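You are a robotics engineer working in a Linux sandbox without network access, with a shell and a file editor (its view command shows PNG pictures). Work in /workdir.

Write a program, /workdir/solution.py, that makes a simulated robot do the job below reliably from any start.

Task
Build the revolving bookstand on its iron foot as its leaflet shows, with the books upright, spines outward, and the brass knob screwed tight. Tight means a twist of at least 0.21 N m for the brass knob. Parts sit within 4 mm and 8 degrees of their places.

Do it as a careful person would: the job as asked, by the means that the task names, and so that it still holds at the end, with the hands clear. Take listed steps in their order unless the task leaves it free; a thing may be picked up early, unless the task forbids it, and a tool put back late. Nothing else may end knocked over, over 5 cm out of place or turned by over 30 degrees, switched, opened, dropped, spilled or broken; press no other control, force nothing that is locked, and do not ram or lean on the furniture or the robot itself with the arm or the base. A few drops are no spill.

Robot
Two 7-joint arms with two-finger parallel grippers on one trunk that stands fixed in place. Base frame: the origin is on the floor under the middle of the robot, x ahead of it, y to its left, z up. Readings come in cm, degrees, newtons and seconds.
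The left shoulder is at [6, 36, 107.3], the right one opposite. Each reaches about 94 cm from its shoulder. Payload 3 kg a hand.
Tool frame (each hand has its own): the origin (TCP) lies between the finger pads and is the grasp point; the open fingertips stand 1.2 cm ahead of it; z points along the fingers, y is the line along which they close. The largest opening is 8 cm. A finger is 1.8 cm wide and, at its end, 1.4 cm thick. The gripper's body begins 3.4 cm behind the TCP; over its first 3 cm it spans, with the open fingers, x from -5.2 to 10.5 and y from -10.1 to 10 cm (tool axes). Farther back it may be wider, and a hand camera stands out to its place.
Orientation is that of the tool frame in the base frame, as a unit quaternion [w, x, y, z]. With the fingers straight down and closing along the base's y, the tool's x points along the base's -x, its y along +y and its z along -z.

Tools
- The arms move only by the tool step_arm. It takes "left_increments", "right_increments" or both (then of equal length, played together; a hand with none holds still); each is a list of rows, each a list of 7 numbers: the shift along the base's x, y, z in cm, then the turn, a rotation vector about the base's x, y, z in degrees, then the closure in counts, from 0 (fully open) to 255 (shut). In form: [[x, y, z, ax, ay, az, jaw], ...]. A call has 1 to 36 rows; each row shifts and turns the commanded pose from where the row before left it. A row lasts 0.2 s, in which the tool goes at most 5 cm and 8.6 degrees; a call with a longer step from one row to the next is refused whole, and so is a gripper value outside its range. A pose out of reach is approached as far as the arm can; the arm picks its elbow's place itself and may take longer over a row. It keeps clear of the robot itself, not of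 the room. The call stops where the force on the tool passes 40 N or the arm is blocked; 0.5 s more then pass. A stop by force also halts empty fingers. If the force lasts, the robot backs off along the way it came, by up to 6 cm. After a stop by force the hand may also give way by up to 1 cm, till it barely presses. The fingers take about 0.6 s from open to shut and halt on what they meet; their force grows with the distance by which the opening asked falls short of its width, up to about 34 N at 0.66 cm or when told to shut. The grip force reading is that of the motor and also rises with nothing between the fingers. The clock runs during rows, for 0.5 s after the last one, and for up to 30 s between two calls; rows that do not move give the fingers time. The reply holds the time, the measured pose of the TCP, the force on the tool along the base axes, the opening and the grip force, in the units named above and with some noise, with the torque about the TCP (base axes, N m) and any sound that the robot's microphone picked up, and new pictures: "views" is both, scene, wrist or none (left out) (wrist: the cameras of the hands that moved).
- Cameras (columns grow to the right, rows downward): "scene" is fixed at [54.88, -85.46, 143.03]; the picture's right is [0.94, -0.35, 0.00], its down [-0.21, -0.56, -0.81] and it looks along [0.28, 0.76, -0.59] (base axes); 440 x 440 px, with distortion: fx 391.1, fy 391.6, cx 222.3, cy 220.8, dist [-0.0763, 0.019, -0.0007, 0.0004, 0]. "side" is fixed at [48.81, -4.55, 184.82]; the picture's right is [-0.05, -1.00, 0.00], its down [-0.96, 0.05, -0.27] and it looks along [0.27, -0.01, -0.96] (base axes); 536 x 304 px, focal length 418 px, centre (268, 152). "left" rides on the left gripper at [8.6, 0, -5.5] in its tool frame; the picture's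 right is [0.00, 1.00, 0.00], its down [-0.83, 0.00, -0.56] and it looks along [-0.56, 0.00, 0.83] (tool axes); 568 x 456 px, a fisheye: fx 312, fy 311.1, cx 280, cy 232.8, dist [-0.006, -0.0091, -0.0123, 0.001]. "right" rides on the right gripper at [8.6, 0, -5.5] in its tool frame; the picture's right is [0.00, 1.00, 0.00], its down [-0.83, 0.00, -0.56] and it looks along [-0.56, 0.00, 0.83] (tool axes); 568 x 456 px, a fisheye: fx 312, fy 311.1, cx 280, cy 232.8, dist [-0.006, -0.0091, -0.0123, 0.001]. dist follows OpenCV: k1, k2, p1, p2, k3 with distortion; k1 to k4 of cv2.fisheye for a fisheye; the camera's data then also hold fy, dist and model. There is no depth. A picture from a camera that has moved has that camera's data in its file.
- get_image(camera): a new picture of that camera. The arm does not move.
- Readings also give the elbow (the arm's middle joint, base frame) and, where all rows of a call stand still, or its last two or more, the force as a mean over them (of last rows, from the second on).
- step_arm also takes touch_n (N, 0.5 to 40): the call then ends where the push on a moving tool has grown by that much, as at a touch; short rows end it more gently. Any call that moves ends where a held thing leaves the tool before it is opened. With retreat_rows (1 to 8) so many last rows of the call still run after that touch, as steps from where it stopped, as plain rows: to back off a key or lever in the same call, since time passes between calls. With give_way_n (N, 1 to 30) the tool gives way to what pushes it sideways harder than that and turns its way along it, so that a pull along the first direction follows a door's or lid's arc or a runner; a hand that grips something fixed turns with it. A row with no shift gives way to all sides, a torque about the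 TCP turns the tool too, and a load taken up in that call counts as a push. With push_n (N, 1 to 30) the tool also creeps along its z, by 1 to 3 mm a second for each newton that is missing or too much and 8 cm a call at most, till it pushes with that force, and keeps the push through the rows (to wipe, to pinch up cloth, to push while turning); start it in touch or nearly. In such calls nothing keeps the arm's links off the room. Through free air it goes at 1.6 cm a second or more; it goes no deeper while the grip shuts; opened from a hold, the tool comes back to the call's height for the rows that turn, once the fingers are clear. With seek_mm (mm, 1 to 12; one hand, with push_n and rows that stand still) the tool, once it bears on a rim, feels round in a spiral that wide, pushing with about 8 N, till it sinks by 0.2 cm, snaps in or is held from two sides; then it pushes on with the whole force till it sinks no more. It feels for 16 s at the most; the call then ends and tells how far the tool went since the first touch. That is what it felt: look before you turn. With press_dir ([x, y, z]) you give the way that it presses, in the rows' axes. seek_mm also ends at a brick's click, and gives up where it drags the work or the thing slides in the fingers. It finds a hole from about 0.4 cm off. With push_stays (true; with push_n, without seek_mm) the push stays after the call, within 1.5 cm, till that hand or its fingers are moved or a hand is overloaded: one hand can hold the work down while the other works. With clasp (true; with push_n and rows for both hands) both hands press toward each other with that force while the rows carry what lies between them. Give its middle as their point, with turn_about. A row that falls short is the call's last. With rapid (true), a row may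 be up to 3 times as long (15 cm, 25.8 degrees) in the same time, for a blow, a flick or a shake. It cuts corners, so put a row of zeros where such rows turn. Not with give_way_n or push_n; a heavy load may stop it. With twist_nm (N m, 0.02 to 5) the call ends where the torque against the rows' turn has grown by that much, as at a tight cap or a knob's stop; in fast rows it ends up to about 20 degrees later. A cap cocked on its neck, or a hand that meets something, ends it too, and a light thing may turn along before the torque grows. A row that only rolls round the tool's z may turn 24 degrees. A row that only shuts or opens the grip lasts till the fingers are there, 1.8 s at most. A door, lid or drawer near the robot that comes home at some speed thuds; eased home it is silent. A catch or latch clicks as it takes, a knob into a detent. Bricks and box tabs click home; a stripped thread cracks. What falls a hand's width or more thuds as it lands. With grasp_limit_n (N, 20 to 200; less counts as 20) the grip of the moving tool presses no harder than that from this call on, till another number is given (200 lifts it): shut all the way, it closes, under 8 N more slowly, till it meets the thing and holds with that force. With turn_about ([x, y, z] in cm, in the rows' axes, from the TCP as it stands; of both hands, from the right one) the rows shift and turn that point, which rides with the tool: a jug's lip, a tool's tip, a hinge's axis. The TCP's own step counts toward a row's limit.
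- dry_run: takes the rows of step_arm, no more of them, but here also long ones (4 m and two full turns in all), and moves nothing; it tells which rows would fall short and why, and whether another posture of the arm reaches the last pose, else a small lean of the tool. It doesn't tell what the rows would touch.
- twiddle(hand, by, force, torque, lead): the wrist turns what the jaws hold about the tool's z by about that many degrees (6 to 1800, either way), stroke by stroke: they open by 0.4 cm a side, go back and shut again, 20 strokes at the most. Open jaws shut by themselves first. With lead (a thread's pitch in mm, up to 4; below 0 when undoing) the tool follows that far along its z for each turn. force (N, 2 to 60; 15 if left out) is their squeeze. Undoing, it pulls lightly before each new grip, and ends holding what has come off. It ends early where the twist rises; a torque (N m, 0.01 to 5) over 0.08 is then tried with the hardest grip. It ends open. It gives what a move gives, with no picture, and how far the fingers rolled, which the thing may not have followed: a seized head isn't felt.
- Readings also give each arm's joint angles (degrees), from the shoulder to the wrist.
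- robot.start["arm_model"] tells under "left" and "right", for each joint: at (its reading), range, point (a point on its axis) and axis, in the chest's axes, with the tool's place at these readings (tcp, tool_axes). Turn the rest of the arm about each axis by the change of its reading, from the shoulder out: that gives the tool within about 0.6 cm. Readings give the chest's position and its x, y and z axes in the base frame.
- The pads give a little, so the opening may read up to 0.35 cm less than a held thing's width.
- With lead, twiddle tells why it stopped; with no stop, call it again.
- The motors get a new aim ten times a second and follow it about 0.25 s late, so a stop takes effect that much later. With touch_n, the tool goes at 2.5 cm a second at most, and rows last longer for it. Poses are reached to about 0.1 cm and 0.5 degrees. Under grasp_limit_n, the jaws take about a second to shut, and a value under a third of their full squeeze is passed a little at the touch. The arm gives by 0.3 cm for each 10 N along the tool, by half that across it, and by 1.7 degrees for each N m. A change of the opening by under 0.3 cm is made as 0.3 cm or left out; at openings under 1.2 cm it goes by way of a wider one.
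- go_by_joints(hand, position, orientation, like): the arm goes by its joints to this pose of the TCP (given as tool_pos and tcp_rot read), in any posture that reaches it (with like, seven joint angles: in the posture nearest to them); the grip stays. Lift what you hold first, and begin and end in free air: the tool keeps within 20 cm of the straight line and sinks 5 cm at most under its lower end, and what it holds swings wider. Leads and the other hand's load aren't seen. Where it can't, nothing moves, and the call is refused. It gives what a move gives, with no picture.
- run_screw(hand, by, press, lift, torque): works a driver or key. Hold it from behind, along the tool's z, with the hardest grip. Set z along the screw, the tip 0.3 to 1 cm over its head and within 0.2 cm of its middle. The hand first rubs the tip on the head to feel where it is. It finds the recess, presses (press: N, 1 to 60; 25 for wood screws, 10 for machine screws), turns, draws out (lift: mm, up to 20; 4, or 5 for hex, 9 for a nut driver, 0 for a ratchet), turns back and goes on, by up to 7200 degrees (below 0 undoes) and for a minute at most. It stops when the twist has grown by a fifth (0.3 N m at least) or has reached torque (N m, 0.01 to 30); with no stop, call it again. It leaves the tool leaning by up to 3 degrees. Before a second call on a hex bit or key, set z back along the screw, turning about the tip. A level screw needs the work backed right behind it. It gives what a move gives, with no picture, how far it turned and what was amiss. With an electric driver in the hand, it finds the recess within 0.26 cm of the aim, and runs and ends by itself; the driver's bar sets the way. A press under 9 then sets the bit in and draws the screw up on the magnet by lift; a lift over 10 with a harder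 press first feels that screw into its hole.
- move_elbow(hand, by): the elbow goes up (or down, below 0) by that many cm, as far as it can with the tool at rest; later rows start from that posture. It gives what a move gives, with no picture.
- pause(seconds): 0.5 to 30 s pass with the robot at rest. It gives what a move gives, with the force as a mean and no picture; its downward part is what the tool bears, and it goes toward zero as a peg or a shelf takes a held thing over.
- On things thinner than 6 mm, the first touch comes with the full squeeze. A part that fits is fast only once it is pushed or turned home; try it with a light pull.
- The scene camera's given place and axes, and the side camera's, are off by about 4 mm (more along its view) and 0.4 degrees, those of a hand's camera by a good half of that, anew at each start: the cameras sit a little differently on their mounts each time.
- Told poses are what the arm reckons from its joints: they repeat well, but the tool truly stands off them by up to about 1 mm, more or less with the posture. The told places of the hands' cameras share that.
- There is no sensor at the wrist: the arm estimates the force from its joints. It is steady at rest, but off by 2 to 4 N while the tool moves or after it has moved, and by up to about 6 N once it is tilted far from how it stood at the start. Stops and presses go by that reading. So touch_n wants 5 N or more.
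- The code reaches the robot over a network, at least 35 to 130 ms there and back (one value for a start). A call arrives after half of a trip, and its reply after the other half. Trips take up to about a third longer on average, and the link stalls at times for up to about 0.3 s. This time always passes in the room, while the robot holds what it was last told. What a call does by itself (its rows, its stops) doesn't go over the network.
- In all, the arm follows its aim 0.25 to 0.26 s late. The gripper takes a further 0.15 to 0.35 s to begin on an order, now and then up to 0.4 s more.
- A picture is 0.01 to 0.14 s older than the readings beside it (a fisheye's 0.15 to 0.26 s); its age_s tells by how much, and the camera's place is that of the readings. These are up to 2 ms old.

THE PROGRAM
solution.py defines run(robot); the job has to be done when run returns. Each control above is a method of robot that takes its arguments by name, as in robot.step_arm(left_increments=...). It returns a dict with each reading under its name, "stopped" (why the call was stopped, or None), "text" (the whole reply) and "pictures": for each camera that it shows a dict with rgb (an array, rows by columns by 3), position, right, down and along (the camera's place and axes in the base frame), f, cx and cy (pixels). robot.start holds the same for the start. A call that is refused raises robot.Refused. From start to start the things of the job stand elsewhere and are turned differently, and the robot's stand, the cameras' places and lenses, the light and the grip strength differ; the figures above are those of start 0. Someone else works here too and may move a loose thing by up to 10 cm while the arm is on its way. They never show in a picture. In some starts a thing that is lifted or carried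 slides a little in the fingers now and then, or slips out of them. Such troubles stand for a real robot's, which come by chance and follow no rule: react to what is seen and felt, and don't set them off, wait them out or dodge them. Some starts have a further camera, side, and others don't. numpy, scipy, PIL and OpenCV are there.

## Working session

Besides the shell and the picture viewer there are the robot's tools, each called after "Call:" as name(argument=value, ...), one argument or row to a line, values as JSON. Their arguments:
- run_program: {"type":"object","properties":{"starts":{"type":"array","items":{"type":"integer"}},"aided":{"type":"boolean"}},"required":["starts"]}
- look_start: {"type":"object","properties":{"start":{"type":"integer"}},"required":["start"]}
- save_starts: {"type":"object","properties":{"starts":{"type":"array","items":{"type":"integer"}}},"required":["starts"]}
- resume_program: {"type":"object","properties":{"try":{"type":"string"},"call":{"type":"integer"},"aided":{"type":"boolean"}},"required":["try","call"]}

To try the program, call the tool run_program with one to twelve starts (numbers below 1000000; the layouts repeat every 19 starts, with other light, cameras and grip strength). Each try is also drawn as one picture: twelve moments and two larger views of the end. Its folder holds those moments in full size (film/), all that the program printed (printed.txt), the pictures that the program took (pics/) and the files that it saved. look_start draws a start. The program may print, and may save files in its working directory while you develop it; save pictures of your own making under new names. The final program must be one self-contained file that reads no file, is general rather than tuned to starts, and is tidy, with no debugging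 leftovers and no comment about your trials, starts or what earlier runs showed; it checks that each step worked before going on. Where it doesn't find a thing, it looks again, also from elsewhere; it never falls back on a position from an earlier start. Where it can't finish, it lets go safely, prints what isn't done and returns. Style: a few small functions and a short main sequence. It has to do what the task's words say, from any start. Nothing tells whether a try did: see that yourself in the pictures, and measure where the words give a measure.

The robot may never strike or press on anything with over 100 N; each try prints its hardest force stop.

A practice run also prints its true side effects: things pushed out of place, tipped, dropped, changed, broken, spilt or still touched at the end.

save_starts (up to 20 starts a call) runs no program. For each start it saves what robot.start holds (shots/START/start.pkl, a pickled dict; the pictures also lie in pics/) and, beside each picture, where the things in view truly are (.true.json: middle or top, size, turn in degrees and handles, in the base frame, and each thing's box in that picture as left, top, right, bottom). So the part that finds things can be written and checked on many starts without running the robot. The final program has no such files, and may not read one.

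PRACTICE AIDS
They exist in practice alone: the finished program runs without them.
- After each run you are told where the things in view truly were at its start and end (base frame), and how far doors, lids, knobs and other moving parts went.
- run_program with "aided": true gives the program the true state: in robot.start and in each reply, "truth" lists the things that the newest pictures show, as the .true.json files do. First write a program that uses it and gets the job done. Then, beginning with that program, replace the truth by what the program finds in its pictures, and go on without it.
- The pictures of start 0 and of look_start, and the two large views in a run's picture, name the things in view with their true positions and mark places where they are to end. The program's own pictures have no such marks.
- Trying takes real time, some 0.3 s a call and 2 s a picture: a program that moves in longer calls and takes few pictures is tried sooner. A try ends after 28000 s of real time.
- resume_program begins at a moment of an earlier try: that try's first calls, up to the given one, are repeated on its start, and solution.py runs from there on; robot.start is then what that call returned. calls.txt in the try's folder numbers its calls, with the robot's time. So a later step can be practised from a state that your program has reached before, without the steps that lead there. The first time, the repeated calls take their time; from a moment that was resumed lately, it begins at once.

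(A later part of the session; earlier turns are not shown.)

```bash
cd /workdir; cat src/f_find.py; cat src/h_bench.py
```

```text
# ---------------------------------------------------------------- finding the parts

COUNTS = {"shelf": 1, "top": 1, "foot": 1, "mat": 1, "table": 1, "divider rack": 1, "post rack": 1,
          "book": 8, "divider": 4, "post": 4, "knob": 1}
FIXTURES = ("table", "mat", "divider rack", "post rack")
SIDES = {"book": [turn(x=90), turn(y=90)], "divider": [turn(x=90), turn(y=90)], "post": [turn(x=90)],
         "knob": [turn(x=17), turn(x=28), turn(x=90), turn(x=103)], "shelf": [turn(x=115)], "top": [turn(x=180)]}
SURE, LIKELY, POSSIBLE = 0.48, 0.36, 0.28
BOOK_LEEWAY = (0.3, 6)
ASKEW = np.array([shift(out, side) @ turn(z=yaw) for out in (0, 0.4, 0.8)
                  for side, yaw in ((0, 0), (-0.4, 0), (0, -8), (-0.3, 8), (-0.7, 16))])


def headings(shape, side):
    """The side turned every way about the vertical that looks different."""
    period = shape.period if abs(side[2, 2]) > 0.999 or shape.period == 180 else 360
    return spins(min(30 / shape.radius, 20), period or 1) @ side


def standing(kind):
    """Poses of a part that stands on the bench."""
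    shape = SHAPES[kind]
    if kind in ("table", "mat"):
        return [shift(z=TABLE) @ turn(z=yaw) for yaw in np.arange(-5, 5, 0.7)]
    return [shift(z=floor) @ way for way in headings(shape, np.eye(4)) for floor in (MAT, TABLE)[:1 + (kind == "knob")]]


def lying(kind):
    """Poses of a part that lies flat, on the bench or on another part."""
    shape = SHAPES[kind]
    return [shape.resting(way, MAT + height) for side in [np.eye(4), *SIDES.get(kind, [])]
            for way in headings(shape, side) for height in (-0.85, 0, 1, 3.4, 7.6, 12.8)]


def leaning(kind):
    """Poses of a part at any slant, more closely spaced where it has an edge on the ground."""
    shape = SHAPES[kind]
    coarse = min(55 / shape.radius, 20)
    steepest = (45 if kind in ("shelf", "top", "foot") else 91) + 30 * (not shape.period)
    ways = [spins(step) @ turn(x=tilt) @ roll for step, rolls in ((coarse, 15), (coarse / 2, 90))
            for tilt in np.arange(step, steepest, step) for roll in spins(rolls, shape.period or 1)]
    return [pose for way in ways for floor in (MAT, MAT + 3.4)
            for pose in way @ inverse(way[0]) @ shape.resting(way[0], floor)]


def still_seated(part, views, scene):
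    """A part that was put in its place is taken to be there, unless the views clearly deny it: then it
    gets the pose that they show."""
    seated, loose, others = part.twin(), part.twin(), [other for other in scene if other is not part]
    fit([seated], views, others, LEANING)
    if part.kind == "book":
        refit(loose, part.pose @ ASKEW, views, others)
    else:
        refit(loose, [part.pose, part.pose @ shift(z=0.9)], views, others, LOOSE)
    part.support, leeway = max(seated.support, loose.support), BOOK_LEEWAY if part.kind == "book" else (0.6, 7)
    if loose.support > seated.support + (0.2 if part.kind == "post" else 0.11) and not loose.is_at(part.pose, *leeway):
        part.pose = loose.pose
        return False
    return part.support > POSSIBLE


class Search:
    """Makes out the parts in a set of views. Ghosts are finds that have proved wrong. The room is a
    sweep of earlier views, with all parts accounted for."""

    def __init__(self, views, ghosts=(), room=None, flat=False):
        self.views, self.ghosts, self.room, self.flat = views, ghosts, room, flat
        self.found, self.candidates, self.relief = [], [], None

    def missing(self, kind):
        return COUNTS[kind] - sum(part.kind == kind for part in self.found)

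    def settle(self, part, scene):
        """Fit a part as resting where it is put, unless it clearly tilts or lies at another height."""
        others = [other for other in scene if other is not part]
        fit([part], self.views, others)
        if not self.flat and part.kind not in FIXTURES and part.support > 0.12:
            loose = part.twin()
            fit([loose], self.views, others, LOOSE)
            if loose.support > part.support + 0.04:
                part.pose, part.support = loose.pose, loose.support
        part.support -= self.doubt(part, part not in scene)

    def doubt(self, part, new):
        """What speaks against a find: it has proved wrong, floats in the air, or is part of the room."""
        doubt = 0.12 * sum(ghost.kind == part.kind and part.is_at(ghost.pose, 1, 15) for ghost in self.ghosts)
        if self.room and new and part.support > 0.2:
            twin = part.twin()
            fit([twin], self.room.views, (), SEATED, reaches=(2, 2))
            gap, (x, _, z) = self.relief.clearance(part.pose[None], part.shape.sparse)[0], part.cloud().T
            misplaced = gap > 0.6 or z.min() < TABLE - 0.5 or x.max() > TABLE_BACK + 1
            doubt += max(twin.support - 0.15, 0) + 0.3 * misplaced
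        return doubt

    def refine(self, part):
        """Fit a part anew from poses that are swung about either of its ends; a post also end for end."""
        height = part.shape.height
        guesses = [part.pose @ end @ turn(*10 * way) @ inverse(end)
                   for end in (shift(), shift(z=height)) for way in ROUND[::4]]
        if part.kind == "post":
            guesses += [part.pose @ shift(z=height + along) @ turn(x=180) for along in (0, 0.45, 0.9)]
            guesses += [part.pose @ shift(z=along) for along in (-0.9, -0.45, 0.45)]
        for view in self.views:
            view.explain([other for other in self.found if other is not part])
        refit(part, [part.pose, *guesses], self.views, self.found, LOOSE, bias=0)
        return part

    def consider(self, candidates, scene, least):
        """Take the best candidates, as far as they are wanted and have room."""
        self.relief = Relief(self.found, 0.5)
        for part in candidates:
            self.settle(part, scene)
        self.candidates = sorted(self.candidates + candidates, key=lambda part: -part.support)
        for part in self.candidates:
            if part.support > least and self.missing(part.kind) and not any(map(part.overlaps, self.found)):
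                self.found.append(part)

    def seek(self, stances, kinds, least=SURE):
        sweep, known = None, None
        for kind in filter(self.missing, kinds):
            if known != len(self.found):
                sweep, known = Sweep(self.views, self.found, self.room), len(self.found)
            poses = sweep.proposals([Part(kind, np.eye(4))], stances(kind), 2 * self.missing(kind) + 12)
            self.consider([Part(kind, pose) for pose in poses], self.found, least)

    def make_do(self):
        """Improve the best of the weaker finds and take them, and make sure of those that tilt."""
        for kind in filter(self.missing, SIDES):
            weak = [part for part in self.candidates if part.kind == kind and not any(map(part.overlaps, self.found))]
            refined = [self.refine(Part(kind, part.pose)) for part in weak[:self.missing(kind) + 2]]
            self.consider(refined, self.found, SURE)
        self.consider([], [], POSSIBLE)
        for part in self.found:
            if tilt_of(part.pose) > 6:
                self.refine(part)

    def seek_rack(self, kind):
        """Find a rack together with the parts in it."""
        rack = Part(kind, np.eye(4))
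        for rack.pose in Sweep(self.views, self.found).proposals([rack, *rack_parts(rack)], standing(kind), 1):
            group = [rack, *rack_parts(rack)]
            self.consider(group, self.found + group, POSSIBLE)


def rack_parts(rack):
    """The parts as they would stand in a full rack."""
    kind, lift = ("divider", 0.2) if rack.kind == "divider rack" else ("post", 0.5)
    return [Part(kind, rack.pose @ shift(x, 0, lift) @ turn(z=90)) for x in RACK]


def calibrate(views):
    """Fit the cameras' mounts on the large parts that stand on the mat, and return those."""
    search = Search(views, flat=True)
    for kinds in (("shelf", "top", "foot"), ("book",)):
        search.seek(standing, kinds, POSSIBLE)
        for view in views:
            view.explain([])
        for _ in range(2):
            fit(search.found, views, reaches=(6, 5, 4, 3, 2, 2), calibrate=True)
    return search.found


# ---------------------------------------------------------------- the leaflet

# A part's place on the shelf (the shelf's own: on the foot), where it comes in from, and how deep it sinks.
Place = collections.namedtuple("Place", "kind colour pose entry depth")
STEPS = [[Place("shelf", None, shift(z=2), (0, 0, 3.9), 3.1)],
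         [Place("divider", None, bay @ shift(4.475, 1.095, 0.4), (1.2, 0, 1.8), 1.0) for bay in QUARTERS],
         [Place("post", None, bay @ shift(6.6, -6.6, 0.5), (0.9, -0.9, 1.7), 0.9) for bay in QUARTERS],
         *[[Place("book", colour, QUARTERS[COLOURS.index(colour)] @ shift(4.45, side, 1.4), (5, 0, 0.7), 0)]
           for colour in ("blue", "red", "green", "yellow") for side in (-1.03, -4.24)],
         [Place("top", None, shift(z=10), (0, 0, 4.2), 2.0)],
         [Place("knob", None, shift(z=12.17), (0, 0, 2.2), 1.25)]]
PLACES = [place for step in STEPS for place in step]
BOOK_PLACES = [place for place in PLACES if place.kind == "book"]
STICKING_OUT = shift(x=2)

VIEWPOINTS = {"left": [(62, 24, 0), (67, 6, 0), (73, 8, -90), (77, -3, -180), (80, 20, -180), (71, 26, -100)],
              "right": [(64, -37, 0), (69, -19, 0), (75, -17, 90), (75, -15, 180), (82, -33, 180), (69, -39, 100)]}


# ---------------------------------------------------------------- the bench

class Bench:
    """What the robot knows of the parts, and how it learns more."""

    def __init__(self, robot):
        self.robot, self.arms = robot, [Arm(robot, side) for side in ("left", "right")]
        self.parts, self.ghosts, self.missed = [], [], []
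        self.room, self.surveyed, self.tight = None, False, False
        self.setbacks, self.random = 0, np.random.default_rng(1)

    def all(self, *kinds):
        return [part for part in self.parts if part.kind in kinds]

    def one(self, kind):
        if not self.all(kind):
            raise Trouble(f"can't find the {kind}")
        return self.all(kind)[0]

    def luck(self, size):
        """Noise for the planner, so that it doesn't repeat what has just failed."""
        return self.random.uniform(0, np.clip(1.5 * (self.setbacks - 0.7), 0, 12), size)

    # ------------------------------------------------------------ the stand

    def base(self, place):
        return self.one("foot" if place.kind == "shelf" else "shelf")

    def occupant(self, place):
        if not self.all("foot" if place.kind == "shelf" else "shelf"):
            return None
        pose, parts = self.base(place).pose @ place.pose, self.all(place.kind)
        if place.kind == "shelf":
            return next((part for part in parts if (np.abs(part.pose - pose)[:3, 3] < (2, 2, 0.5)).all()), None)
        if place.kind == "knob" and not self.tight:
            return None
        leeway = BOOK_LEEWAY if place.kind == "book" else (0.38, 7)
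        return next((part for part in parts if part.colour == place.colour and part.is_at(pose, *leeway)), None)

    def in_bay(self, place):
        """The book that stands in this place, even if askew or only part way."""
        pose = self.one("shelf").pose @ place.pose
        return next((book for book in self.all("book") for out in np.arange(0, 3, 0.4)
                     if book.colour == place.colour and book.is_at(pose @ shift(out), 1, 22)), None)

    def placed(self):
        return [part for part in map(self.occupant, PLACES) if part]

    def riders(self):
        """The parts that rest on the shelf, and the foot under it."""
        if not self.occupant(PLACES[0]):
            return []
        back = inverse(self.one("shelf").pose)
        stand = np.array([[(0, 0, 9), (8, 8, 7.5)], [(0, 0, 0.5), (2, 2, 1)]])
        held = [arm.load for arm in self.arms]
        return [part for part in self.parts if part.kind != "shelf" and part not in held
                and inside(carry_points(back, part.middle()[None]), stand)]

    @contextlib.contextmanager
    def moving_shelf(self):
        """What rests on the shelf goes along with what is done to its pose meanwhile."""
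        shelf, riders = self.one("shelf"), self.riders()
        before = shelf.pose
        try:
            yield shelf
        finally:
            for part in riders:
                part.pose = shelf.pose @ inverse(before) @ part.pose

    def landmark(self):
        """What shows best of the stand."""
        return self.occupant(PLACES[-2]) or self.one("shelf")

    def follow_stand(self, views, guesses=()):
        """Fit the stand anew, also from these guesses of its landmark's pose, and tell how well the views
        bear it out. Where they show little of it, it is taken to be where it was."""
        landmark = self.landmark()
        found, others = landmark.twin(), [part for part in self.parts if part is not landmark]
        fit([found], views, others)
        if found.seen < 25:
            return SURE
        if found.support < 0.55:
            guesses = [*guesses, *(shift(*0.25 * offset) @ landmark.pose for offset in SPIRAL[1:8])]
        refit(found, [found.pose, *guesses], views, others, bias=0.06)
        with self.moving_shelf() as shelf:
            moved = nudged(landmark.pose, step_between(landmark.pose, found.pose) * (1, 1, 0, 0, 0, 1))
            shelf.pose = moved @ inverse(landmark.pose) @ shelf.pose
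        return found.support

    def find_stand(self, views):
        """Tells whether the stand is to be seen, however it has been turned or moved."""
        landmark = self.landmark()
        turned = landmark.pose @ turn(z=-45) @ spins(3, 90)
        if self.follow_stand(views, turned[::2]) < SURE:
            centred = shift(*-turned[0, :2, 3]) @ turned
            self.follow_stand(views, Sweep(views, []).proposals([Part(landmark.kind, np.eye(4))], centred, 6))
        return self.follow_stand(views) > LIKELY

    def name_bays(self):
        """Of the shelf's four like poses, take the one that has the most books in their bays, or the easiest."""
        shelf = self.one("shelf")
        poses = shelf.pose @ QUARTERS
        worth = -0.1 * detours(self, poses)
        for index, shelf.pose in enumerate(poses):
            worth[index] += sum(bool(self.in_bay(place)) for place in BOOK_PLACES)
        shelf.pose = poses[worth.argmax()]

    # ------------------------------------------------------------ moving about

    def relief(self, without=(), margin=0.25, reserved=()):
        return Relief([part for part in [*self.parts, *reserved] if part not in without], margin)

    def park(self, arm):
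        home = hand_pose(48, 48 * arm.sign, 105)
        if length(arm.aim[:3, 3] - home[:3, 3]) > 2:
            arm.go(*plan_route(arm, hand_pose(62, 42 * arm.sign, 102, 0, -15), self.relief(margin=1)))
            arm.fold(home)

    def travel(self, arm, end, alone=True):
        """Bring the hand to end, gently where it comes down among the parts."""
        for other in self.arms:
            if (arm.wound_up and not arm.load) if other is arm else alone:
                self.park(other)
        rise, across = plan_route(arm, end, self.relief([arm.load], 0.75))
        near = shift(z=min(across[-1, 2, 3] - end[2, 3], 3)) @ end
        arm.go(rise, across, near, stride=2.6 if arm.load else 3.8)
        if near[2, 3] > end[2, 3] + 0.05:
            arm.go(end, touch_n=10)

    # ------------------------------------------------------------ looking

    def tour(self, scatter):
        """Pictures of the whole bench, from viewpoints that are scattered by so much."""
        views = []
        for arm in self.arms:
            self.park(arm)
        for arm in self.arms:
            arm.jaw = 0
            for viewpoint in VIEWPOINTS[arm.side]:
                x, y, yaw = viewpoint + scatter * self.random.uniform((-6, -7, -20), (1, 7, 20))
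                pose = hand_pose(x, y, 100, yaw, -15)
                if arm.reaches(pose):
                    arm.go(pose)
                    views.append(arm.view())
            self.park(arm)
        return views

    def close_ups(self, part):
        """Pictures of a part from several sides, by the arm that is best placed for them."""
        hands = np.array([hand_pose(*part.middle() + 9 * UP, yaw, lean)
                          for lean in (0, 20) for yaw in range(-180, 180, 30)])
        hands[:, 2, 3] += 1.5 + lifts(hands, 8, self.relief(margin=1.5))
        arm = max(self.arms, key=lambda arm: arm.reaches(hands, 2).sum() + arm.sign * hands[0, 1, 3] / 100)
        within = arm.reaches(hands, 2)
        within[12:] &= within[:12].sum() < 3
        hands, views = sorted(hands[within], key=lambda hand: arm.coordinates(hand)[5]), []
        for hand in hands[::len(hands) // 3 or 1]:
            self.travel(arm, hand)
            views.append(arm.view())
        return views

    def in_doubt(self, part):
        """Whether a loose part is poorly seen, tilts, or lies on the stand."""
        if part.kind in FIXTURES:
            return False
        faint = part.support < (LIKELY if part.kind == "post" else SURE)
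        return faint or tilt_of(part.pose) > 6 or (part in self.riders() and part.kind != "foot")

    def survey(self):
        """Look over the bench till all the parts are found, and closely at those that are in doubt."""
        views, examined = self.tour(0), []
        for rounds_left in range(4, -1, -1):
            complete, placed = self.recognise(views), self.placed()
            doubtful = [part for part in self.parts if part not in placed and self.in_doubt(part)
                        and all(length(part.middle() - spot) > 3 for spot in examined)][:2]
            if not rounds_left or len(views) > 36 or (complete and not doubtful):
                break
            examined += [part.middle() for part in doubtful]
            views += [view for part in doubtful for view in self.close_ups(part)] or self.tour(1)
        if not self.room and len(self.parts) == sum(COUNTS.values()):
            self.room = Sweep(views, self.parts)
            for view in views:
                view.explain(self.parts, 7)
        self.surveyed = True
        for arm in self.arms:
            arm.heard = False

    def recognise(self, views):
        for view in views:
            view.explain([])
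        if not self.all("shelf"):
            self.parts += [part for part in calibrate(views) if not any(map(part.overlaps, self.parts))]
        search = Search(views, self.ghosts, self.room)
        if self.occupant(PLACES[0]) and self.find_stand(views):
            hidden_by_top = bool(self.occupant(PLACES[-2]))
            search.found = [self.one("foot")] + [part for part in self.placed() if part.kind != "knob" and (
                hidden_by_top or part.kind == "shelf" or still_seated(part, views, self.parts))]
        search.consider([part for part in self.parts if part not in search.found], self.parts, LIKELY)
        self.parts = search.found
        for kind in filter(search.missing, ("divider rack", "post rack")):
            search.seek_rack(kind)
        search.seek(standing, ("shelf", "top", "foot", "mat", "table"), LIKELY)
        for parts, least in zip(self.expected(), (LIKELY, SURE)):
            parts = [part for part in parts if search.missing(part.kind) and not any(map(part.overlaps, self.parts))]
            search.consider(parts, self.parts, least)
        for stances in (standing, lying, leaning):
            search.seek(stances, COUNTS)
        search.make_do()
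        for book in self.all("book"):
            read_book(book, views, self.parts)
        if self.all("book") and self.all("shelf"):
            name_colours(self.all("book"))
            self.name_bays()
        return not any(map(search.missing, COUNTS))

    def expected(self):
        """Parts as they would stand in the racks, and as they would stand on the stand."""
        racked = [part for rack in self.all("divider rack", "post rack") for part in rack_parts(rack)]
        places = PLACES if self.all("foot") and self.all("shelf") else []
        return racked, [Part(place.kind, self.base(place).pose @ place.pose @ shift(z=lift))
                        for place in places for lift in sorted({0, place.depth})]

    def glance_round(self, view):
        """Call for a new survey if a loose part in plain view has left its spot."""
        skipped = self.all(*FIXTURES) + self.riders() + self.missed
        for part in self.parts:
            if part not in skipped and length(part.middle() - view.eye) < 35:
                found = part.twin()
                fit([found], [view], [other for other in self.parts if other is not part])
                if found.support < 0.2 and found.seen > 0.5 * part.shape.outline(part.pose, view.eye)[2].sum():
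                    self.missed.append(part)
                    self.surveyed = False

    def check(self, arm, part, place):
        """Look whether a part that was just put in its place sits there."""
        view, part.pose = arm.view(), self.base(place).pose @ place.pose
        self.follow_stand([view])
        if not still_seated(part, [view], self.parts):
            raise Trouble(f"the {part} doesn't seem to sit in its place")
        self.glance_round(view)

    def confirm(self, arm, part):
        """Look at a part from where the hand is, and correct its pose."""
        view = arm.view()
        if part in self.riders():
            self.follow_stand([view])
        before = part.pose
        with self.moving_shelf() if part.kind == "shelf" else contextlib.nullcontext():
            refit(part, [shift(*0.17 * offset) @ before for offset in SPIRAL], [view], self.parts)
        if part.support < POSSIBLE and part.seen > 6:
            self.ghosts.append(Part(part.kind, before))
            raise Trouble(f"the {part} isn't where it was expected")
        self.glance_round(view)
        return view
```

```bash
cd /workdir; cat src/i_hands.py
```

```text
# ---------------------------------------------------------------- handling

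TAKEN = (0.1, 0.03, 0.003, 0.3, 1, 0.5)
HELD = (0.02, 0.03, 0.003, 0.3, 1, 0.5)
SWUNG = (0.3, 0.05, 0.3, 2, 5, 2)
ROCKING = (0.1, 0.1, 0.1, 3, 3, 2)
SLIDES = np.array([shift(z=-down) for down in (0, *np.arange(0.2, 2.1, 0.1))])

# A shelf that is pushed askew has to be let back at this stride: if it drops, it throws the posts out.
EASY = 0.1

# A book's front corner goes past its neighbour's spine first, and then keeps close to it to miss the post.
WAY_IN = [(4.8, -0.4, 13), (3, -0.4, 13), (3, 0.05, 13), (2.9, 0.2, 0), (2.3, 0.2, 0), (1.2, 0, 0), (0, 0, 0)]


def pick(bench, plan):
    """Take hold of the part, after a last look. Tells whether all was still as the plan had it."""
    arm, part, before, colour = plan.arm, plan.part, plan.part.pose, plan.part.colour
    lift = lifts(part.pose @ plan.approach[None], plan.spread, bench.relief([part]))[0]
    arm.grip(plan.spread + GAP)
    bench.travel(arm, shift(z=lift) @ part.pose @ plan.approach @ BACKED)
    view = bench.confirm(arm, part)
    if part.kind == "book":
        read_book(part, [view], bench.parts)
        name_colours(bench.all("book"))
    hand = shift(z=lift) @ part.pose @ plan.approach
    as_planned = bench.surveyed and part.colour == colour and part.is_at(before, 1, 10)
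    if not as_planned or lifts(hand[None], plan.spread, bench.relief([part], 0)) > 0.2:
        return False
    arm.move(hand @ BACKED, hand, touch_n=8)
    if length(arm.pose[:3, 3] - hand[:3, 3]) > 0.45:
        raise Trouble(f"the fingers met something on their way to the {part}")
    arm.grip(0)
    if not -0.5 < arm.opening - plan.width < 0.3:
        bench.ghosts.append(Part(part.kind, part.pose))
        raise Trouble(f"the fingers missed the {part}")
    part.pose = part.pose @ plan.approach @ inverse(plan.grasp)
    look_at_grip(bench, arm, part)
    arm.load, arm.hold, arm.source = part, inverse(arm.pose) @ part.pose, part.pose
    return True


def drag(bench, plan):
    """Press the fingertips lightly on a part that is hemmed in, and slide it along."""
    arm, part, before = plan.arm, plan.part, plan.part.pose
    arm.grip(TIPS)
    bench.travel(arm, part.pose @ plan.touch @ BACKED)
    bench.confirm(arm, part)
    if part.is_at(before, 0.7, 7):
        hands = part.pose @ plan.poses @ plan.touch
        arm.go(hands[0] @ BACKED, shift(z=0.4) @ hands[0], touch_n=8)
        arm.move(shift(z=-0.3) @ hands[0], stride=EASY, touch_n=6)
        hands = shift(z=min(arm.pose[2, 3] - hands[0, 2, 3] - 0.08, 0.2)) @ hands
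        arm.move(hands[0], stride=EASY)
        arm.go(hands, stride=0.4, pace=3, touch_n=12)
        arm.move(shift(z=0.8) @ arm.aim, stride=EASY)
        arm.go(arm.aim @ BACKED, stride=0.8)
        part.pose, bench.surveyed = part.pose @ plan.poses[-1], False


def look_at_grip(bench, arm, part):
    """Find out how the fingers have taken the part, which they have drawn to their middle."""
    hold = inverse(arm.pose) @ part.pose
    hold[1, 3] -= carry_points(inverse(arm.pose), part.middle()[None])[0, 1]
    guesses = [arm.pose @ shift(x, y) @ hold for x in (0, -0.15, 0.15, -0.3, 0.3, -0.5, 0.5) for y in (0, -0.12, 0.12)]
    refit(part, guesses, [arm.view()], bench.parts, TAKEN, arm.pose)


def look_at_load(bench, arm):
    """Find out how the load sits in the fingers: it may have slid, and swung as it did."""
    view, part, swung = arm.view(), arm.load, arm.load.twin()
    refit(part, SLIDES @ part.pose, [view], bench.parts, HELD, arm.pose, 0.1)
    if part.support < 0.55:
        guesses = np.vstack([SLIDES[::2] @ arm.pose @ shift(x) @ turn(y=swing) @ arm.hold
                             for x in (0, -0.3, 0.3) for swing in (0, -6, 6)])
        refit(swung, guesses, [view], [other for other in bench.parts if other is not part], SWUNG, arm.pose)
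        if swung.support > part.support + 0.1:
            part.pose, part.support = swung.pose, swung.support
    arm.hold = inverse(arm.pose) @ part.pose
    return view


def carry(bench, arm, pose):
    """Lift the load clear, and take it to the pose. If it slides in the fingers, it touches down too early."""
    way_up = arm.load.pose[:3, 2] if tilt_of(arm.load.pose) < 15 else UP
    arm.go(shift(*LIFT * way_up) @ arm.aim, stride=1)
    look_at_load(bench, arm)
    hand = pose @ inverse(arm.hold)
    try:
        bench.travel(arm, hand)
    except Blocked:
        arm.move(shift(z=0.6) @ arm.aim, stride=EASY)
        look_at_load(bench, arm)
        if length((hand @ arm.hold - pose)[:3, 3]) < 0.5 or length((hand - arm.pose)[:2, 3]) > 1:
            raise
        arm.go(pose @ inverse(arm.hold), touch_n=8)


def release(arm, gap=GAP):
    """Open the fingers a little and back off."""
    width, arm.load = arm.opening, None
    arm.grip(width + gap)
    arm.go(arm.aim @ BACKED, stride=1.5)


def set_down(bench, arm, pose):
    """Lower the load, which hangs just above the pose, till it rests, and let go."""
    part = arm.load
    look_at_load(bench, arm)
    hand = pose @ inverse(arm.hold)
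    hand = shift(z=min(lifts(hand[None], round(arm.opening, 1), bench.relief([part], 0))[0], 1.4)) @ hand
    arm.move(shift(z=0.4) @ hand, touch_n=8)
    arm.move(shift(z=-0.1) @ hand, stride=0.3, touch_n=8)
    release(arm)
    part.pose = pose
    bench.confirm(arm, part)


def steer(arm, pose):
    """Bring the load's lower end to the pose, as closely as the sticking joints allow."""
    arm.aim = arm.pose
    arm.move(pose @ inverse(arm.hold), touch_n=8)
    for _ in range(3):
        error = (pose - arm.load.pose)[:2, 3]
        if length(error) > 0.03 and not arm.stopped:
            arm.move(shift(*0.6 * error) @ arm.aim)


def sight(bench, arm, base):
    """Look at the load and at what it goes on in one picture, so that the camera's errors cancel."""
    view = look_at_load(bench, arm)
    if arm.load.support < POSSIBLE:
        raise Trouble(f"the {arm.load} has shifted in the fingers")
    if base.kind == "shelf" and bench.follow_stand([view]) < SURE:
        if bench.follow_stand([view], bench.landmark().pose @ turn(z=-12) @ spins(3, 25)) < LIKELY:
            raise Trouble("the stand isn't where it was")


def height_over(bench, arm, base, seat):
    """How far the load stands above its seat. The shelf rocks if the load bears on it."""
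    rocked, view = Part(base.kind, base.pose), arm.view()
    if arm.load.kind in ("divider", "post"):
        fit([rocked], [view], [part for part in bench.parts if part is not base], ROCKING)
    return (inverse(rocked.pose @ seat) @ arm.load.pose)[2, 3], view


def insert(bench, arm, place, seat):
    """Lower the load into its seat, which is given in the frame of the part below. After a miss, look
    again and try a little to the side. A divider that tips the shelf has met the outer end of its slot.
    A load that twice meets the rim at the same wrong height is nearer to the camera than was thought, or farther."""
    part, base = arm.load, bench.base(place)
    sight(bench, arm, base)
    arm.go(base.pose @ seat @ shift(z=place.entry[2] - 0.4) @ inverse(arm.hold), touch_n=8)
    height, inward = np.inf, np.zeros(2)
    for offset in np.r_[SPIRAL[:1], SPIRAL[:11]] * (0.04 if part.kind in ("divider", "post") else 0.1):
        sight(bench, arm, base)
        if part.kind == "top":
            arm.move(base.pose @ seat @ shift(z=place.depth + 0.5) @ inverse(arm.hold), touch_n=6)
        steer(arm, shift(*offset + inward) @ base.pose @ seat @ shift(z=place.depth + 0.15))
        home, before = shift(z=-place.depth - 0.05) @ arm.aim, height
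        for stride in (0.2, EASY):
            arm.move(home, stride=stride, touch_n=6)
            height, view = height_over(bench, arm, base, seat)
            if height < 0.3 or (part.kind == "knob" and height < place.depth - 0.2):
                return
            if height > place.depth - 0.25:
                break
        if part.kind == "divider":
            inward += unit((base.pose - part.pose)[:2, 3]) * (0.08 if height < 0.7 else -0.4 * length(inward))
        if abs(height - before) < 0.1 and 0.2 < abs(height - place.depth) < 0.45 and part.kind != "top":
            ray = part.pose[:3, 3] - view.eye
            part.pose = shift(*ray / ray[2] * (place.depth - height)) @ part.pose
            arm.hold = inverse(arm.pose) @ part.pose
        arm.move(shift(z=(base.pose @ seat)[2, 3] + place.depth + 0.5 - part.pose[2, 3]) @ arm.aim, stride=EASY)
    raise Trouble(f"the {part} doesn't go into its place")


def slide_in(bench, arm, place, seat):
    """Slide the held book into its bay as far as there is room for the fingers."""
    shelf, corner = bench.one("shelf"), shift(-2.73, 1.48)
    way = np.array([shift(x, y, place.entry[2]) @ turn(z=yaw) for x, y, yaw in WAY_IN])
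    way = seat @ corner @ way @ inverse(corner)
    for _ in range(3):
        sight(bench, arm, shelf)
        steer(arm, shelf.pose @ way[0])
        hands = shelf.pose @ way @ inverse(arm.hold)
        if arm.move(hands[1:], stride=0.3, pace=2.5, touch_n=8):
            return arm.move(shift(z=0.12 - place.entry[2]) @ hands[-1], stride=EASY)
        arm.move(hands[0], stride=EASY, pace=1)
    raise Trouble(f"the {arm.load} doesn't go into its bay")


def push_home(bench, book, place):
    """Push a book that sticks out of its bay in by the spine, with the fingers shut."""
    shelf = bench.one("shelf")
    out = (inverse(shelf.pose @ place.pose) @ book.pose)[0, 3]
    for lean in (15, 10, 5):
        tip = hand_pose(3.68 + lean / 60, 0, 5.5, 180, lean)
        hands = shelf.pose @ place.pose @ np.array([shift(x) @ tip for x in (0, out + 0.9)])
        arms = [arm for arm in bench.arms if arm.reaches(hands, 0.5).all()]
        if arms:
            break
    else:
        raise Trouble(f"the {book} is out of reach")
    arm = min(arms, key=lambda arm: length(arm.aim[:3, 3] - hands[0, :3, 3]))
    arm.grip(TIPS)
    bench.travel(arm, shelf.pose @ place.pose @ shift(out + 0.9) @ tip)
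    arm.move(shelf.pose @ place.pose @ tip, stride=0.25, touch_n=12)
    arm.move(nudged(arm.aim, np.r_[0.6 * (shelf.pose @ place.pose)[:3, 0], 0, 0, 0]), stride=EASY)
    arm.go(*(shelf.pose @ place.pose @ shift(out + 0.9, 0, lift) @ tip for lift in (0, 4)), stride=1.5)
    bench.check(arm, book, place)


def steady_stand(bench, arm):
    """Put a fingertip against the top plate's edge, near a corner, so that the stand can't turn with the knob."""
    hands = bench.one("top").pose @ QUARTERS @ shift(-7.7, -6, 0.6) @ turn(z=20) @ hand_pose(-1.5, -4.5, 0, 0, 45)
    hand = hands[np.argmin(arm.sign * hands[:, 1, 2])]
    arm.grip(8)
    bench.travel(arm, hand @ shift(z=-10), alone=False)
    arm.go(hand @ shift(z=-1.5), touch_n=7)
    arm.move(hand, stride=0.2, touch_n=7)


def start_thread(bench, arm, place):
    """Put the held knob on the stud and give it most of a turn. If it has slid in the fingers, they then
    go round its drum anew."""
    knob, shelf = arm.load, bench.one("shelf")
    hands = shelf.pose @ place.pose @ shift(*place.entry) @ spins(15) @ inverse(arm.hold)
    wound = max(hands, key=lambda hand: arm.coordinates(hand)[5] + 999 * arm.reaches(hand))
    carry(bench, arm, wound @ arm.hold)
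    insert(bench, arm, place, place.pose @ turn(z=yaw_of(inverse(shelf.pose) @ knob.pose)))
    axis = shift(*(arm.aim @ (arm.hold[:, 3] * (1, 0, 1, 1)))[:3])
    stroke = np.array([turn(z=-angle) for angle in np.linspace(29, 290, 10)])
    arm.move(axis @ stroke @ inverse(axis) @ arm.aim, push_n=4, twist_nm=0.3)
    arm.load, anew = None, hand_pose(*axis[:2, 3], knob.pose[2, 3] + 1.6, yaw_of(arm.pose @ FINGERS_DOWN))
    if length((anew - arm.pose)[:2, 3]) > 0.3 or arm.pose[2, 3] > anew[2, 3] + 0.3 or tilt_of(arm.pose) < 177:
        arm.grip(3 + GAP)
        arm.go(anew, touch_n=8)


def screw_on(bench, arm, place):
    """Start the held knob on its thread, unless it is on it already, and run it down till it is tight."""
    knob, shelf, helper = arm.load, bench.one("shelf"), next(other for other in bench.arms if other is not arm)
    if not knob.is_at(shelf.pose @ place.pose, 0.6, 8):
        start_thread(bench, arm, place)
    arm.load = None
    steady_stand(bench, helper)
    for _ in range(4):
        arm.read(bench.robot.twiddle(hand=arm.side, by=1080, lead=1.25, torque=0.28))
        bench.tight = "rose to the torque" in (arm.stopped or "")
        if bench.tight:
            break
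    arm.aim, knob.pose = arm.pose, shelf.pose @ place.pose
    release(arm)
    helper.go(helper.aim @ shift(z=-10), stride=1)
    bench.surveyed = False
```

```bash
cd /workdir; cat src/c_vision.py; cat dev/cases.py /tmp/c1.py /tmp/c2.py
```

```text
# ---------------------------------------------------------------- seeing

def hidden(eye, points, pose, boxes, margin=-0.04):
    """Which points the boxes, given in the frame of pose, hide from the eye."""
    back = inverse(pose)
    start = carry_points(back, eye[None])
    rays = (carry_points(back, points) - start + 1e-9)[:, None]
    low, high = ((boxes[:, 0] + side * (boxes[:, 1] + margin) - start) / rays for side in (-1, 1))
    enter, leave = np.minimum(low, high).max(-1), np.maximum(low, high).min(-1)
    return ((enter < leave) & (enter < 1) & (enter > 0)).any(1)


class View:
    """A picture of a hand's fisheye camera."""

    def __init__(self, picture, arm):
        self.arm, self.hand, self.fingers = arm, arm.pose, hand_boxes(arm.opening)
        self.focus, self.centre = np.array([picture["f"], picture["fy"]]), np.array([picture["cx"], picture["cy"]])
        self.angles = np.linspace(0, 1.25, 200)
        self.radii = self.angles * np.polyval([*picture["dist"][::-1], 1], self.angles ** 2)
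        left, _, right = np.linalg.svd(np.array([picture["right"], picture["down"], picture["along"]]).T)
        self.told = shift(*picture["position"])
        self.told[:3, :3] = left @ right
        smooth = cv2.GaussianBlur(np.float32(picture["rgb"]), (0, 0), 0.7)
        self.rgb = np.uint8(smooth.round())
        self.slopes = [np.int16(cv2.Scharr(smooth, -1, *order, scale=2)) for order in ((1, 0), (0, 1))]
        self.faint = np.int16(128 + 1.6 * cv2.GaussianBlur(smooth.max(2), (0, 0), 3))
        self.explained = np.zeros(self.faint.shape, np.uint8)

    @property
    def camera(self):
        return self.told @ self.arm.mount

    @property
    def eye(self):
        return self.camera[:3, 3]

    def project(self, points):
        local = (points - self.eye) @ self.camera[:3, :3]
        radius = np.interp(np.arctan2(length(local[:, :2]), local[:, 2]), self.angles, self.radii)
        return self.centre + self.focus * unit(local[:, :2]) * radius[:, None]

    def rays(self, pixels):
        flat = (pixels - self.centre) / self.focus
        angle = np.interp(length(flat), self.radii, self.angles)
        return np.c_[unit(flat) * np.sin(angle)[:, None], np.cos(angle)] @ self.camera[:3, :3].T

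    def shows(self, points, parts=()):
        """Which points are in the picture, near enough, and behind neither the hand nor the parts."""
        pixels, eye = self.project(points), self.eye
        shown = ((pixels > 4) & (pixels < np.array(self.rgb.shape[1::-1]) - 5)).all(1)
        shown &= (length((pixels - self.centre) / self.focus) < 1.02) & (length(points - eye) < 55)
        shown[shown] = ~hidden(eye, points[shown], self.hand, self.fingers, 0.08)
        for part in parts:
            aside = length(np.cross(unit(points[shown] - eye), part.middle() - eye))
            if (aside < part.shape.radius + 2).any():
                shown[shown] = ~hidden(eye, points[shown], part.pose, part.shape.cores)
        return shown

    def explain(self, parts, width=3):
        """Mark the edges of these parts, so that they don't count for any other."""
        self.explained[:] = 0
        for index, _, points, tangents, weights in visible_edges(parts, [self], ()):
            ends = [self.project(carry_points(parts[index].pose, points + side * weights[:, None] * tangents))
                    for side in (-0.6, 0.6)]
            cv2.polylines(self.explained, np.int32(np.round(np.stack(ends, 1))), False, 1, width)

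    def unexplained(self, pixels):
        return self.explained[tuple(np.round(pixels).astype(int).T[::-1])] == 0

    def edge_pixels(self):
        """The pixels on edges, but for the hand's, and the picture's slope at each."""
        slope_x, slope_y = (np.int16(slope / self.faint[..., None] * 16) for slope in self.slopes)
        rows, columns = np.nonzero(cv2.Canny(slope_x, slope_y, 6, 12, L2gradient=True))
        pixels, slopes = np.c_[columns, rows], np.stack([slope_x[rows, columns], slope_y[rows, columns]], -1) / 16
        keep = self.shows(self.eye + 25 * self.rays(pixels))
        return pixels[keep], slopes[np.arange(len(rows)), length(slopes).argmax(1)][keep]

    def white(self):
        """The colour of the pale mat in this light."""
        spots = np.insert(GRID[40:140:5, 80:340:5], 2, MAT, axis=2).reshape(-1, 3)
        colours = self.colours(spots[self.shows(spots)])
        colours = colours[(colours.max(1) < 250) & (colours.max(1) > 60)]
        if len(colours) < 20:
            return np.ones(3)
        colours /= colours.mean(1, keepdims=True)
        return np.median(colours[colours[:, 2] >= np.median(colours[:, 2])], 0)

    def colours(self, points):
        return self.sample(self.rgb, self.project(points)[:, None])[:, 0] if len(points) else np.zeros((0, 3))

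    @staticmethod
    def sample(image, pixels):
        return np.float32(cv2.remap(image, np.float32(pixels), None, cv2.INTER_CUBIC, borderMode=cv2.BORDER_REPLICATE))

    def find_edges(self, points, tangents, reach):
        """Seek each edge within reach pixels: normals, offsets along them, pixel sizes, clearness from 0 to 1."""
        normals = unit(np.cross(points - self.eye, tangents))
        pixels = self.project(points)
        along = unit(self.project(points + 0.01 * tangents) - pixels)
        across = along[:, ::-1] * [1, -1]
        size = 0.01 / dot(self.project(points + 0.01 * normals) - pixels, across)
        steps = np.arange(-reach - 1, reach + 2)
        line = pixels[:, None] + steps[:, None] * across[:, None]
        slopes = np.stack([sum(self.sample(slope, line + k * along[:, None]) for k in (-1.5, 0, 1.5)) / 3
                           for slope in self.slopes], -1)
        strength, skew = (length(dot(slopes, way[:, None, None])) for way in (across, along))
        clear = np.clip((strength - skew) / self.sample(self.faint, pixels[:, None]), 0, None)[:, 1:-1] ** 2
        before, here, after = strength[:, :-2], strength[:, 1:-1], strength[:, 2:]
        clear = clear / (1 + clear) * (here > before) * (here >= after)
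        offsets = steps[1:-1] + (before - after) / np.minimum(2 * (before + after - 2 * here), -1e-6)
        best = np.arange(len(points)), np.argmax(clear / (1 + (offsets / (0.7 * reach)) ** 2), 1)
        return normals, np.where(clear[best] > 0, offsets[best], 0) * size, np.abs(size), clear[best]


# How far a part may have shifted and turned, along and about x, y and z.
RESTING = (1, 1, 0.003, 0.02, 0.02, 10)
LOOSE = (1, 1, 1, 10, 10, 10)
SEATED = (0.3, 0.3, 0.003, 0.02, 0.02, 0.3)
LEANING = (0.01, 0.01, 0.003, 0.2, 0.2, 0.1)
MOUNT_PLAY = (0.1, 0.1, 0.2, 0.15, 0.15, 0.15)


def stiffness_of(play, pose, frame):
    """What holds a pose where it is, if it has that play along the frame's axes and about its origin."""
    change = np.eye(6)
    if frame is not None:
        change[:3, 3:] = np.radians(np.cross(np.eye(3), frame[:3, 3] - pose[:3, 3]).T)
        change = linalg.block_diag(frame[:3, :3].T, frame[:3, :3].T) @ change
    return change.T / np.square(play) @ change


def balanced(found, total):
    """The share of the edges that was found, as a geometric mean over their directions: a part isn't
    borne out by one long line that happens to run along it."""
    share, prior = np.trace(found) / (np.trace(total) + 2), 0.03 * np.trace(total) + 0.5
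    return np.cbrt(np.linalg.det(found + prior * share * np.eye(3)) / np.linalg.det(total + prior * np.eye(3)))


def fit(parts, views, scene=(), play=RESTING, frame=None, reaches=(5, 4, 3, 2, 2), calibrate=False):
    """Move the parts till their edges lie on those in the views, and rate how many of them do.

    With calibrate the cameras' mounts are fitted too."""
    arms = list({view.arm.side: view.arm for view in views}.values()) if calibrate else []
    starts = [part.pose for part in parts] + [np.eye(4)] * len(arms)
    stiffness = linalg.block_diag(*[stiffness_of(play, part.pose, frame) for part in parts],
                                  *[stiffness_of(MOUNT_PLAY, arm.mount, None) for arm in arms])
    for step, reach in enumerate(reaches):
        if step in (0, len(reaches) - 2):
            seen = visible_edges(parts, views, scene)
        now = [part.pose for part in parts] + [arm.mount for arm in arms]
        matrix, pull = stiffness.copy(), stiffness @ np.concatenate(list(map(step_between, now, starts)))
        found, total = np.zeros((2, len(parts), 3, 3))
        for index, view, points, tangents, weights in seen:
            pose = parts[index].pose
            points = carry_points(pose, points)
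            normals, offsets, size, clear = view.find_edges(points, tangents @ pose[:3, :3].T, reach)
            slopes = np.c_[normals, np.radians(np.cross(points - pose[:3, 3], normals))]
            slots = 6 * index + np.arange(6)
            if calibrate:
                told = view.told[:3, :3]
                slopes = np.c_[slopes, -normals @ told, -np.radians(np.cross(points - view.eye, normals)) @ told]
                slots = np.r_[slots, 6 * (len(parts) + arms.index(view.arm)) + np.arange(6)]
            trust = weights * clear / (0.5 * size) ** 2 / (1 + (offsets / (0.3 * reach * size)) ** 2)
            matrix[np.ix_(slots, slots)] += slopes.T * trust @ slopes
            pull[slots] += slopes.T * trust @ offsets
            found[index] += tangents.T * weights * clear * np.exp(-(offsets / (size + 0.04)) ** 2) @ tangents
            total[index] += tangents.T * weights @ tangents
        steps = np.linalg.solve(matrix, pull).reshape(-1, 6)
        for index, part in enumerate(parts):
            if not part.shape.period:
                steps[index, 3:] -= part.pose[:3, 2] * (part.pose[:3, 2] @ steps[index, 3:])
            part.pose = nudged(part.pose, steps[index])
            part.support, part.seen = balanced(found[index], total[index]), np.trace(total[index])
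        for arm, change in zip(arms, steps[len(parts):]):
            arm.mount = nudged(arm.mount, change)


def refit(part, guesses, views, scene, play=RESTING, frame=None, bias=0.03):
    """Fit the part from each of the guessed poses; a later guess wins only if it is better by the bias."""
    trials = [part.twin(pose) for pose in guesses]
    for trial in trials:
        fit([trial], views, [other for other in scene if other is not part], play, frame)
    best = max(trials, key=lambda trial: trial.support + bias * (trial is trials[0]))
    part.pose, part.support, part.seen = best.pose, best.support, best.seen


def visible_edges(parts, views, scene):
    """For each part and view, the edges to be seen, in the part's own frame."""
    seen = []
    for (index, part), view in itertools.product(enumerate(parts), views):
        points, tangents, weights = part.shape.outline(part.pose, view.eye)
        shown = view.shows(points, dict.fromkeys([*parts, *scene]))
        shown[shown] = view.unexplained(view.project(points[shown]))
        if shown.any():
            back = inverse(part.pose)
            points, tangents = carry_points(back, points[shown]), tangents[shown] @ back[:3, :3].T
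            seen.append((index, view, points, tangents, weights[shown]))
    return seen


CORNER, CELL, CELLS = np.array([50.0, -60.0]), 0.25, (200, 420)
GRID = CORNER + CELL * np.stack(np.indices(CELLS), -1)


def cells_of(points):
    index = np.round((points[..., :2] - CORNER) / CELL).astype(int)
    return tuple(np.clip(index[..., k], 0, CELLS[k] - 1) for k in (0, 1))


class Sweep:
    """Where, on each level over the bench, the views agree on an edge that isn't the bare room's: one
    map for each level direction, and a last one for upright edges."""

    BINS = 12

    def __init__(self, views, known, room=None):
        self.views, self.room, self.levels = views, room, {}
        votes = [self.votes(view, known) for view in views]
        self.eyes, self.rays, self.bins, self.weights = map(np.concatenate, zip(*votes))
        spots = np.insert(GRID[::4, ::4], 2, MAT + 4, axis=2)
        cover = sum(view.shows(spots.reshape(-1, 3)) for view in views).reshape(spots.shape[:2])
        self.cover = cv2.resize(cv2.blur(np.float32(np.maximum(cover, 3)), (7, 7)), CELLS[::-1])

    def votes(self, view, known):
        """The view's edge pixels that no known part explains."""
        view.explain(known)
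        pixels, slopes = view.edge_pixels
        rays, beside = view.rays(pixels), view.rays(pixels + unit(slopes[:, ::-1] * [1, -1]))
        keep = (rays[:, 2] < -0.45) & view.unexplained(pixels)
        rays, beside = (-ray[keep] / ray[keep, 2:] for ray in (rays, beside))
        clear = dot(slopes, slopes)[keep]
        weights = length(beside - rays) * clear / (0.7 + clear)
        upright = (length(np.cross(unit(beside - rays), unit(rays * [1, 1, 0]))) < 0.2) & (length(rays[:, :2]) > 0.2)
        rays, bins = np.r_[rays, rays[upright]], np.r_[self.bin(beside - rays), np.full(upright.sum(), self.BINS)]
        return np.tile(view.eye, (len(rays), 1)), rays, bins, np.r_[weights, 1.5 * weights[upright]]

    def bin(self, directions):
        level = np.round(np.arctan2(directions[:, 1], directions[:, 0]) / np.pi * self.BINS).astype(int) % self.BINS
        return np.where(np.abs(directions[:, 2]) > 0.97, self.BINS, level)

    def tally(self, index):
        drop, size = self.eyes[:, 2] - index * CELL, (self.BINS + 1, *CELLS)
        cells = np.ravel_multi_index((self.bins, *cells_of(self.eyes + self.rays * drop[:, None])), size)
        votes = np.bincount(cells, self.weights * drop / CELL, np.prod(size)).reshape(size)
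        votes = np.pad(np.float32(votes[:, 1:-1, 1:-1]), ((0, 0), (1, 1), (1, 1))) / self.cover
        votes[:-1] += 0.6 * (np.roll(votes[:-1], 1, 0) + np.roll(votes[:-1], -1, 0))
        votes = np.array([cv2.GaussianBlur(v, (0, 0), 0.7) - cv2.GaussianBlur(v, (0, 0), 3) for v in votes])
        return votes - np.maximum(self.room.tally(index), 0) if self.room else votes

    def level(self, index):
        if index not in self.levels:
            self.levels[index] = np.int8(120 * np.tanh(3 * self.tally(index)))
        return self.levels[index]

    def score(self, shape, pose):
        """How well the shape's edges meet the votes, with the pose shifted to each cell."""
        tangents = shape.tangents @ pose[:3, :3].T
        facing = np.maximum(shape.one_face @ pose[2, :3], shape.other_face @ pose[2, :3])
        smooth = np.where(np.abs(tangents[:, 2]) > 0.9, 0.02, 0.3) * (np.abs(facing) < 0.4)
        weights = shape.weights * np.where(shape.sharp, np.clip(0.4 + facing, 0, 1), smooth)
        picks = np.searchsorted(np.cumsum(weights), (np.arange(100) + 0.5) / 100 * weights.sum())
        cells = np.round(carry_points(pose, shape.points[picks]) / CELL).astype(int)
        total = np.zeros(CELLS, np.int16)
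        for (x, y, z), direction in zip(cells, self.bin(tangents[picks])):
            total[max(-x, 0):CELLS[0] - x, max(-y, 0):CELLS[1] - y] += (
                self.level(z)[direction, max(x, 0):CELLS[0] + x, max(y, 0):CELLS[1] + y])
        return total

    def proposals(self, parts, poses, count):
        """The best places for a group of parts, lying as in one of the poses."""
        best, which = np.zeros(CELLS, np.int16), np.zeros(CELLS, int)
        for index, pose in enumerate(poses):
            score = sum(self.score(part.shape, pose @ part.pose) // len(parts) for part in parts)
            which[score > best] = index
            best = np.maximum(best, score)
        peaks = np.argwhere((best == ndimage.maximum_filter(best, 7)) & (best > 0) & (GRID[..., 0] < TABLE_BACK))
        peaks = peaks[np.argsort(-best[tuple(peaks.T)])[:count]]
        return [shift(*GRID[i, j]) @ poses[which[i, j]] for i, j in peaks]
"""re-survey cases with fallen parts: get(name) -> bench (state before), views"""
from rep import *
import rep2
def logged(run,call,tour=True):
    R=Run(run); recs=[i for i,x in enumerate(R.snaps) if x['tag']=='recognise']
    def views_of(x,B):
        lo=max([y['call'] for y in R.snaps if y['call']<x['call'] and y['tag']!='recognise'],default=0)
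        return [R.view(c,B) for c in R.calls(lo+1,x['call'])]
    i=next(i for i in recs if R.snaps[i]['call']==call); B=R.bench(R.snaps[i-1]['call'])
    B0=R.bench(R.snaps[recs[0]]['call']); E=views_of(R.snaps[recs[0]],B0); B.room=Sweep(E,B0.parts)
    for v in E: v.explain(B0.parts,7)
    for a in B.arms:
        if a.load: B.parts.remove(a.load); a.load=None
    return B,views_of(R.snaps[i],B)[-12:],R.bench(call)
def clean(run,site,n,a,b,lost=()):
    B,views,M=rep2.first_survey(run); B.one('shelf').pose=site; B.one('foot').pose=shift(z=-2)@site; used=[]
    for p in [PLACES[k] for k in n]:
        q=next(q for q in B.all(p.kind) if q.colour==p.colour and q not in used); used.append(q); q.pose=site@p.pose
    B.parts=[q for q in B.parts if q.kind not in lost or q in used]
    return B,views(a,b),None
S121,S126=shift(68,-4.1,MAT+2)@turn(z=-28.5),shift(68.6,1.1,MAT+2)@turn(z=-134)
CASES={'126a':lambda:clean('069_start126',S126,range(1,11),435,459),'126b':lambda:clean('069_start126',S126,range(1,11),965,994),
 '121a':lambda:clean('068_start121',S121,range(1,9),357,388),'121b':lambda:clean('068_start121',S121,range(1,9),404,435),'121c':lambda:clean('068_start121',S121,range(1,9),449,481),
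 '83':lambda:logged('051_start83',307),'84':lambda:logged('051_start84',374),'86':lambda:logged('054_start86',525),'90':lambda:logged('054_start90',987),
 '77':lambda:logged('034_start77',663),'1':lambda:logged('026_start1',1273),'19':lambda:logged('026_start19',452)}
import sys; sys.path.insert(0,'/workdir/dev')
from cases import *
import off
SS=[]; _i=Search.__init__
def ini(s,*a,**k): _i(s,*a,**k); SS.append(s)
Search.__init__=ini
for name in sys.argv[1:]:
    try: B,V,A=CASES[name]()
    except Exception as e: print(name,repr(e)); continue
    t=time.time(); ok=B.recognise(V); pl=B.placed()
    print(name,len(V),ok,len(pl),'%.0fs'%(time.time()-t),*['%s t%.0f s%.2f'%(q.middle().round(1),tilt_of(q.pose),q.support) for q in B.all('post') if q not in pl],flush=True)
    pickle.dump(dict(parts=[(q.kind,q.pose,q.colour,q.support) for q in B.parts],cands=[(q.pose,q.support,q.seen) for q in SS[-1].candidates if q.kind=='post']),open(f'/tmp/case_{name}.pkl','wb'))
import sys; sys.path.insert(0,'/workdir/dev')
from cases import *
def feats(q,V,O):
    pts=carry_points(q.pose,np.linspace(1.2,9.8,10)[:,None]*UP); C=[]
    for v in V:
        s=v.shows(pts,O)
        if s.sum()<2: continue
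        side=1.25*unit(np.cross(q.pose[:3,2],v.eye-q.middle()))
        C.append(np.log(np.stack([v.colours(pts[s]+k*side)/v.white for k in(0,-1,1)],1).clip(0)+8))
    if not C: return 'unseen'
    C=np.vstack(C); T=np.stack([C[...,0]-C[...,1],C[...,2]-C[...,1],C.mean(-1)],-1); m=np.median(T[:,0],0)
    return 'n%3d rg %.2f bg %.2f br %.2f (hi %.2f) | yellower %.2f/%.2f'%(len(C),*m,np.percentile(T[:,0,2],75),np.median(T[:,1:,1].min(1)-T[:,0,1]),np.median(T[:,1:,1].max(1)-T[:,0,1]))
for name in sys.argv[1:]:
    B,V,A=CASES[name](); D=pickle.load(open(f'/tmp/case_{name}.pkl','rb'))
    P=[Part(k,p) for k,p,c,s in D['parts']]; O=[q for q in P if q.kind!='post']; out=[name+'  logged: '+' '.join(str(q.middle().round(1)) for q in (A.all('post') if A else []) if tilt_of(q.pose)>20)]
    seen=[]
    for pose,s in [(p,s) for k,p,c,s in D['parts'] if k=='post' and tilt_of(p)>20]+[c[:2] for c in D['cands'] if c[1]>.28]:
        q=Part('post',pose)
        if any(length(q.middle()-m)<3 for m in seen) or len(seen)>5: continue
        seen.append(q.middle()); out.append('   %-20s t%3.0f s%.2f %s'%(q.middle().round(1),tilt_of(pose),s,feats(q,V,O)))
    print('\n'.join(out))
```

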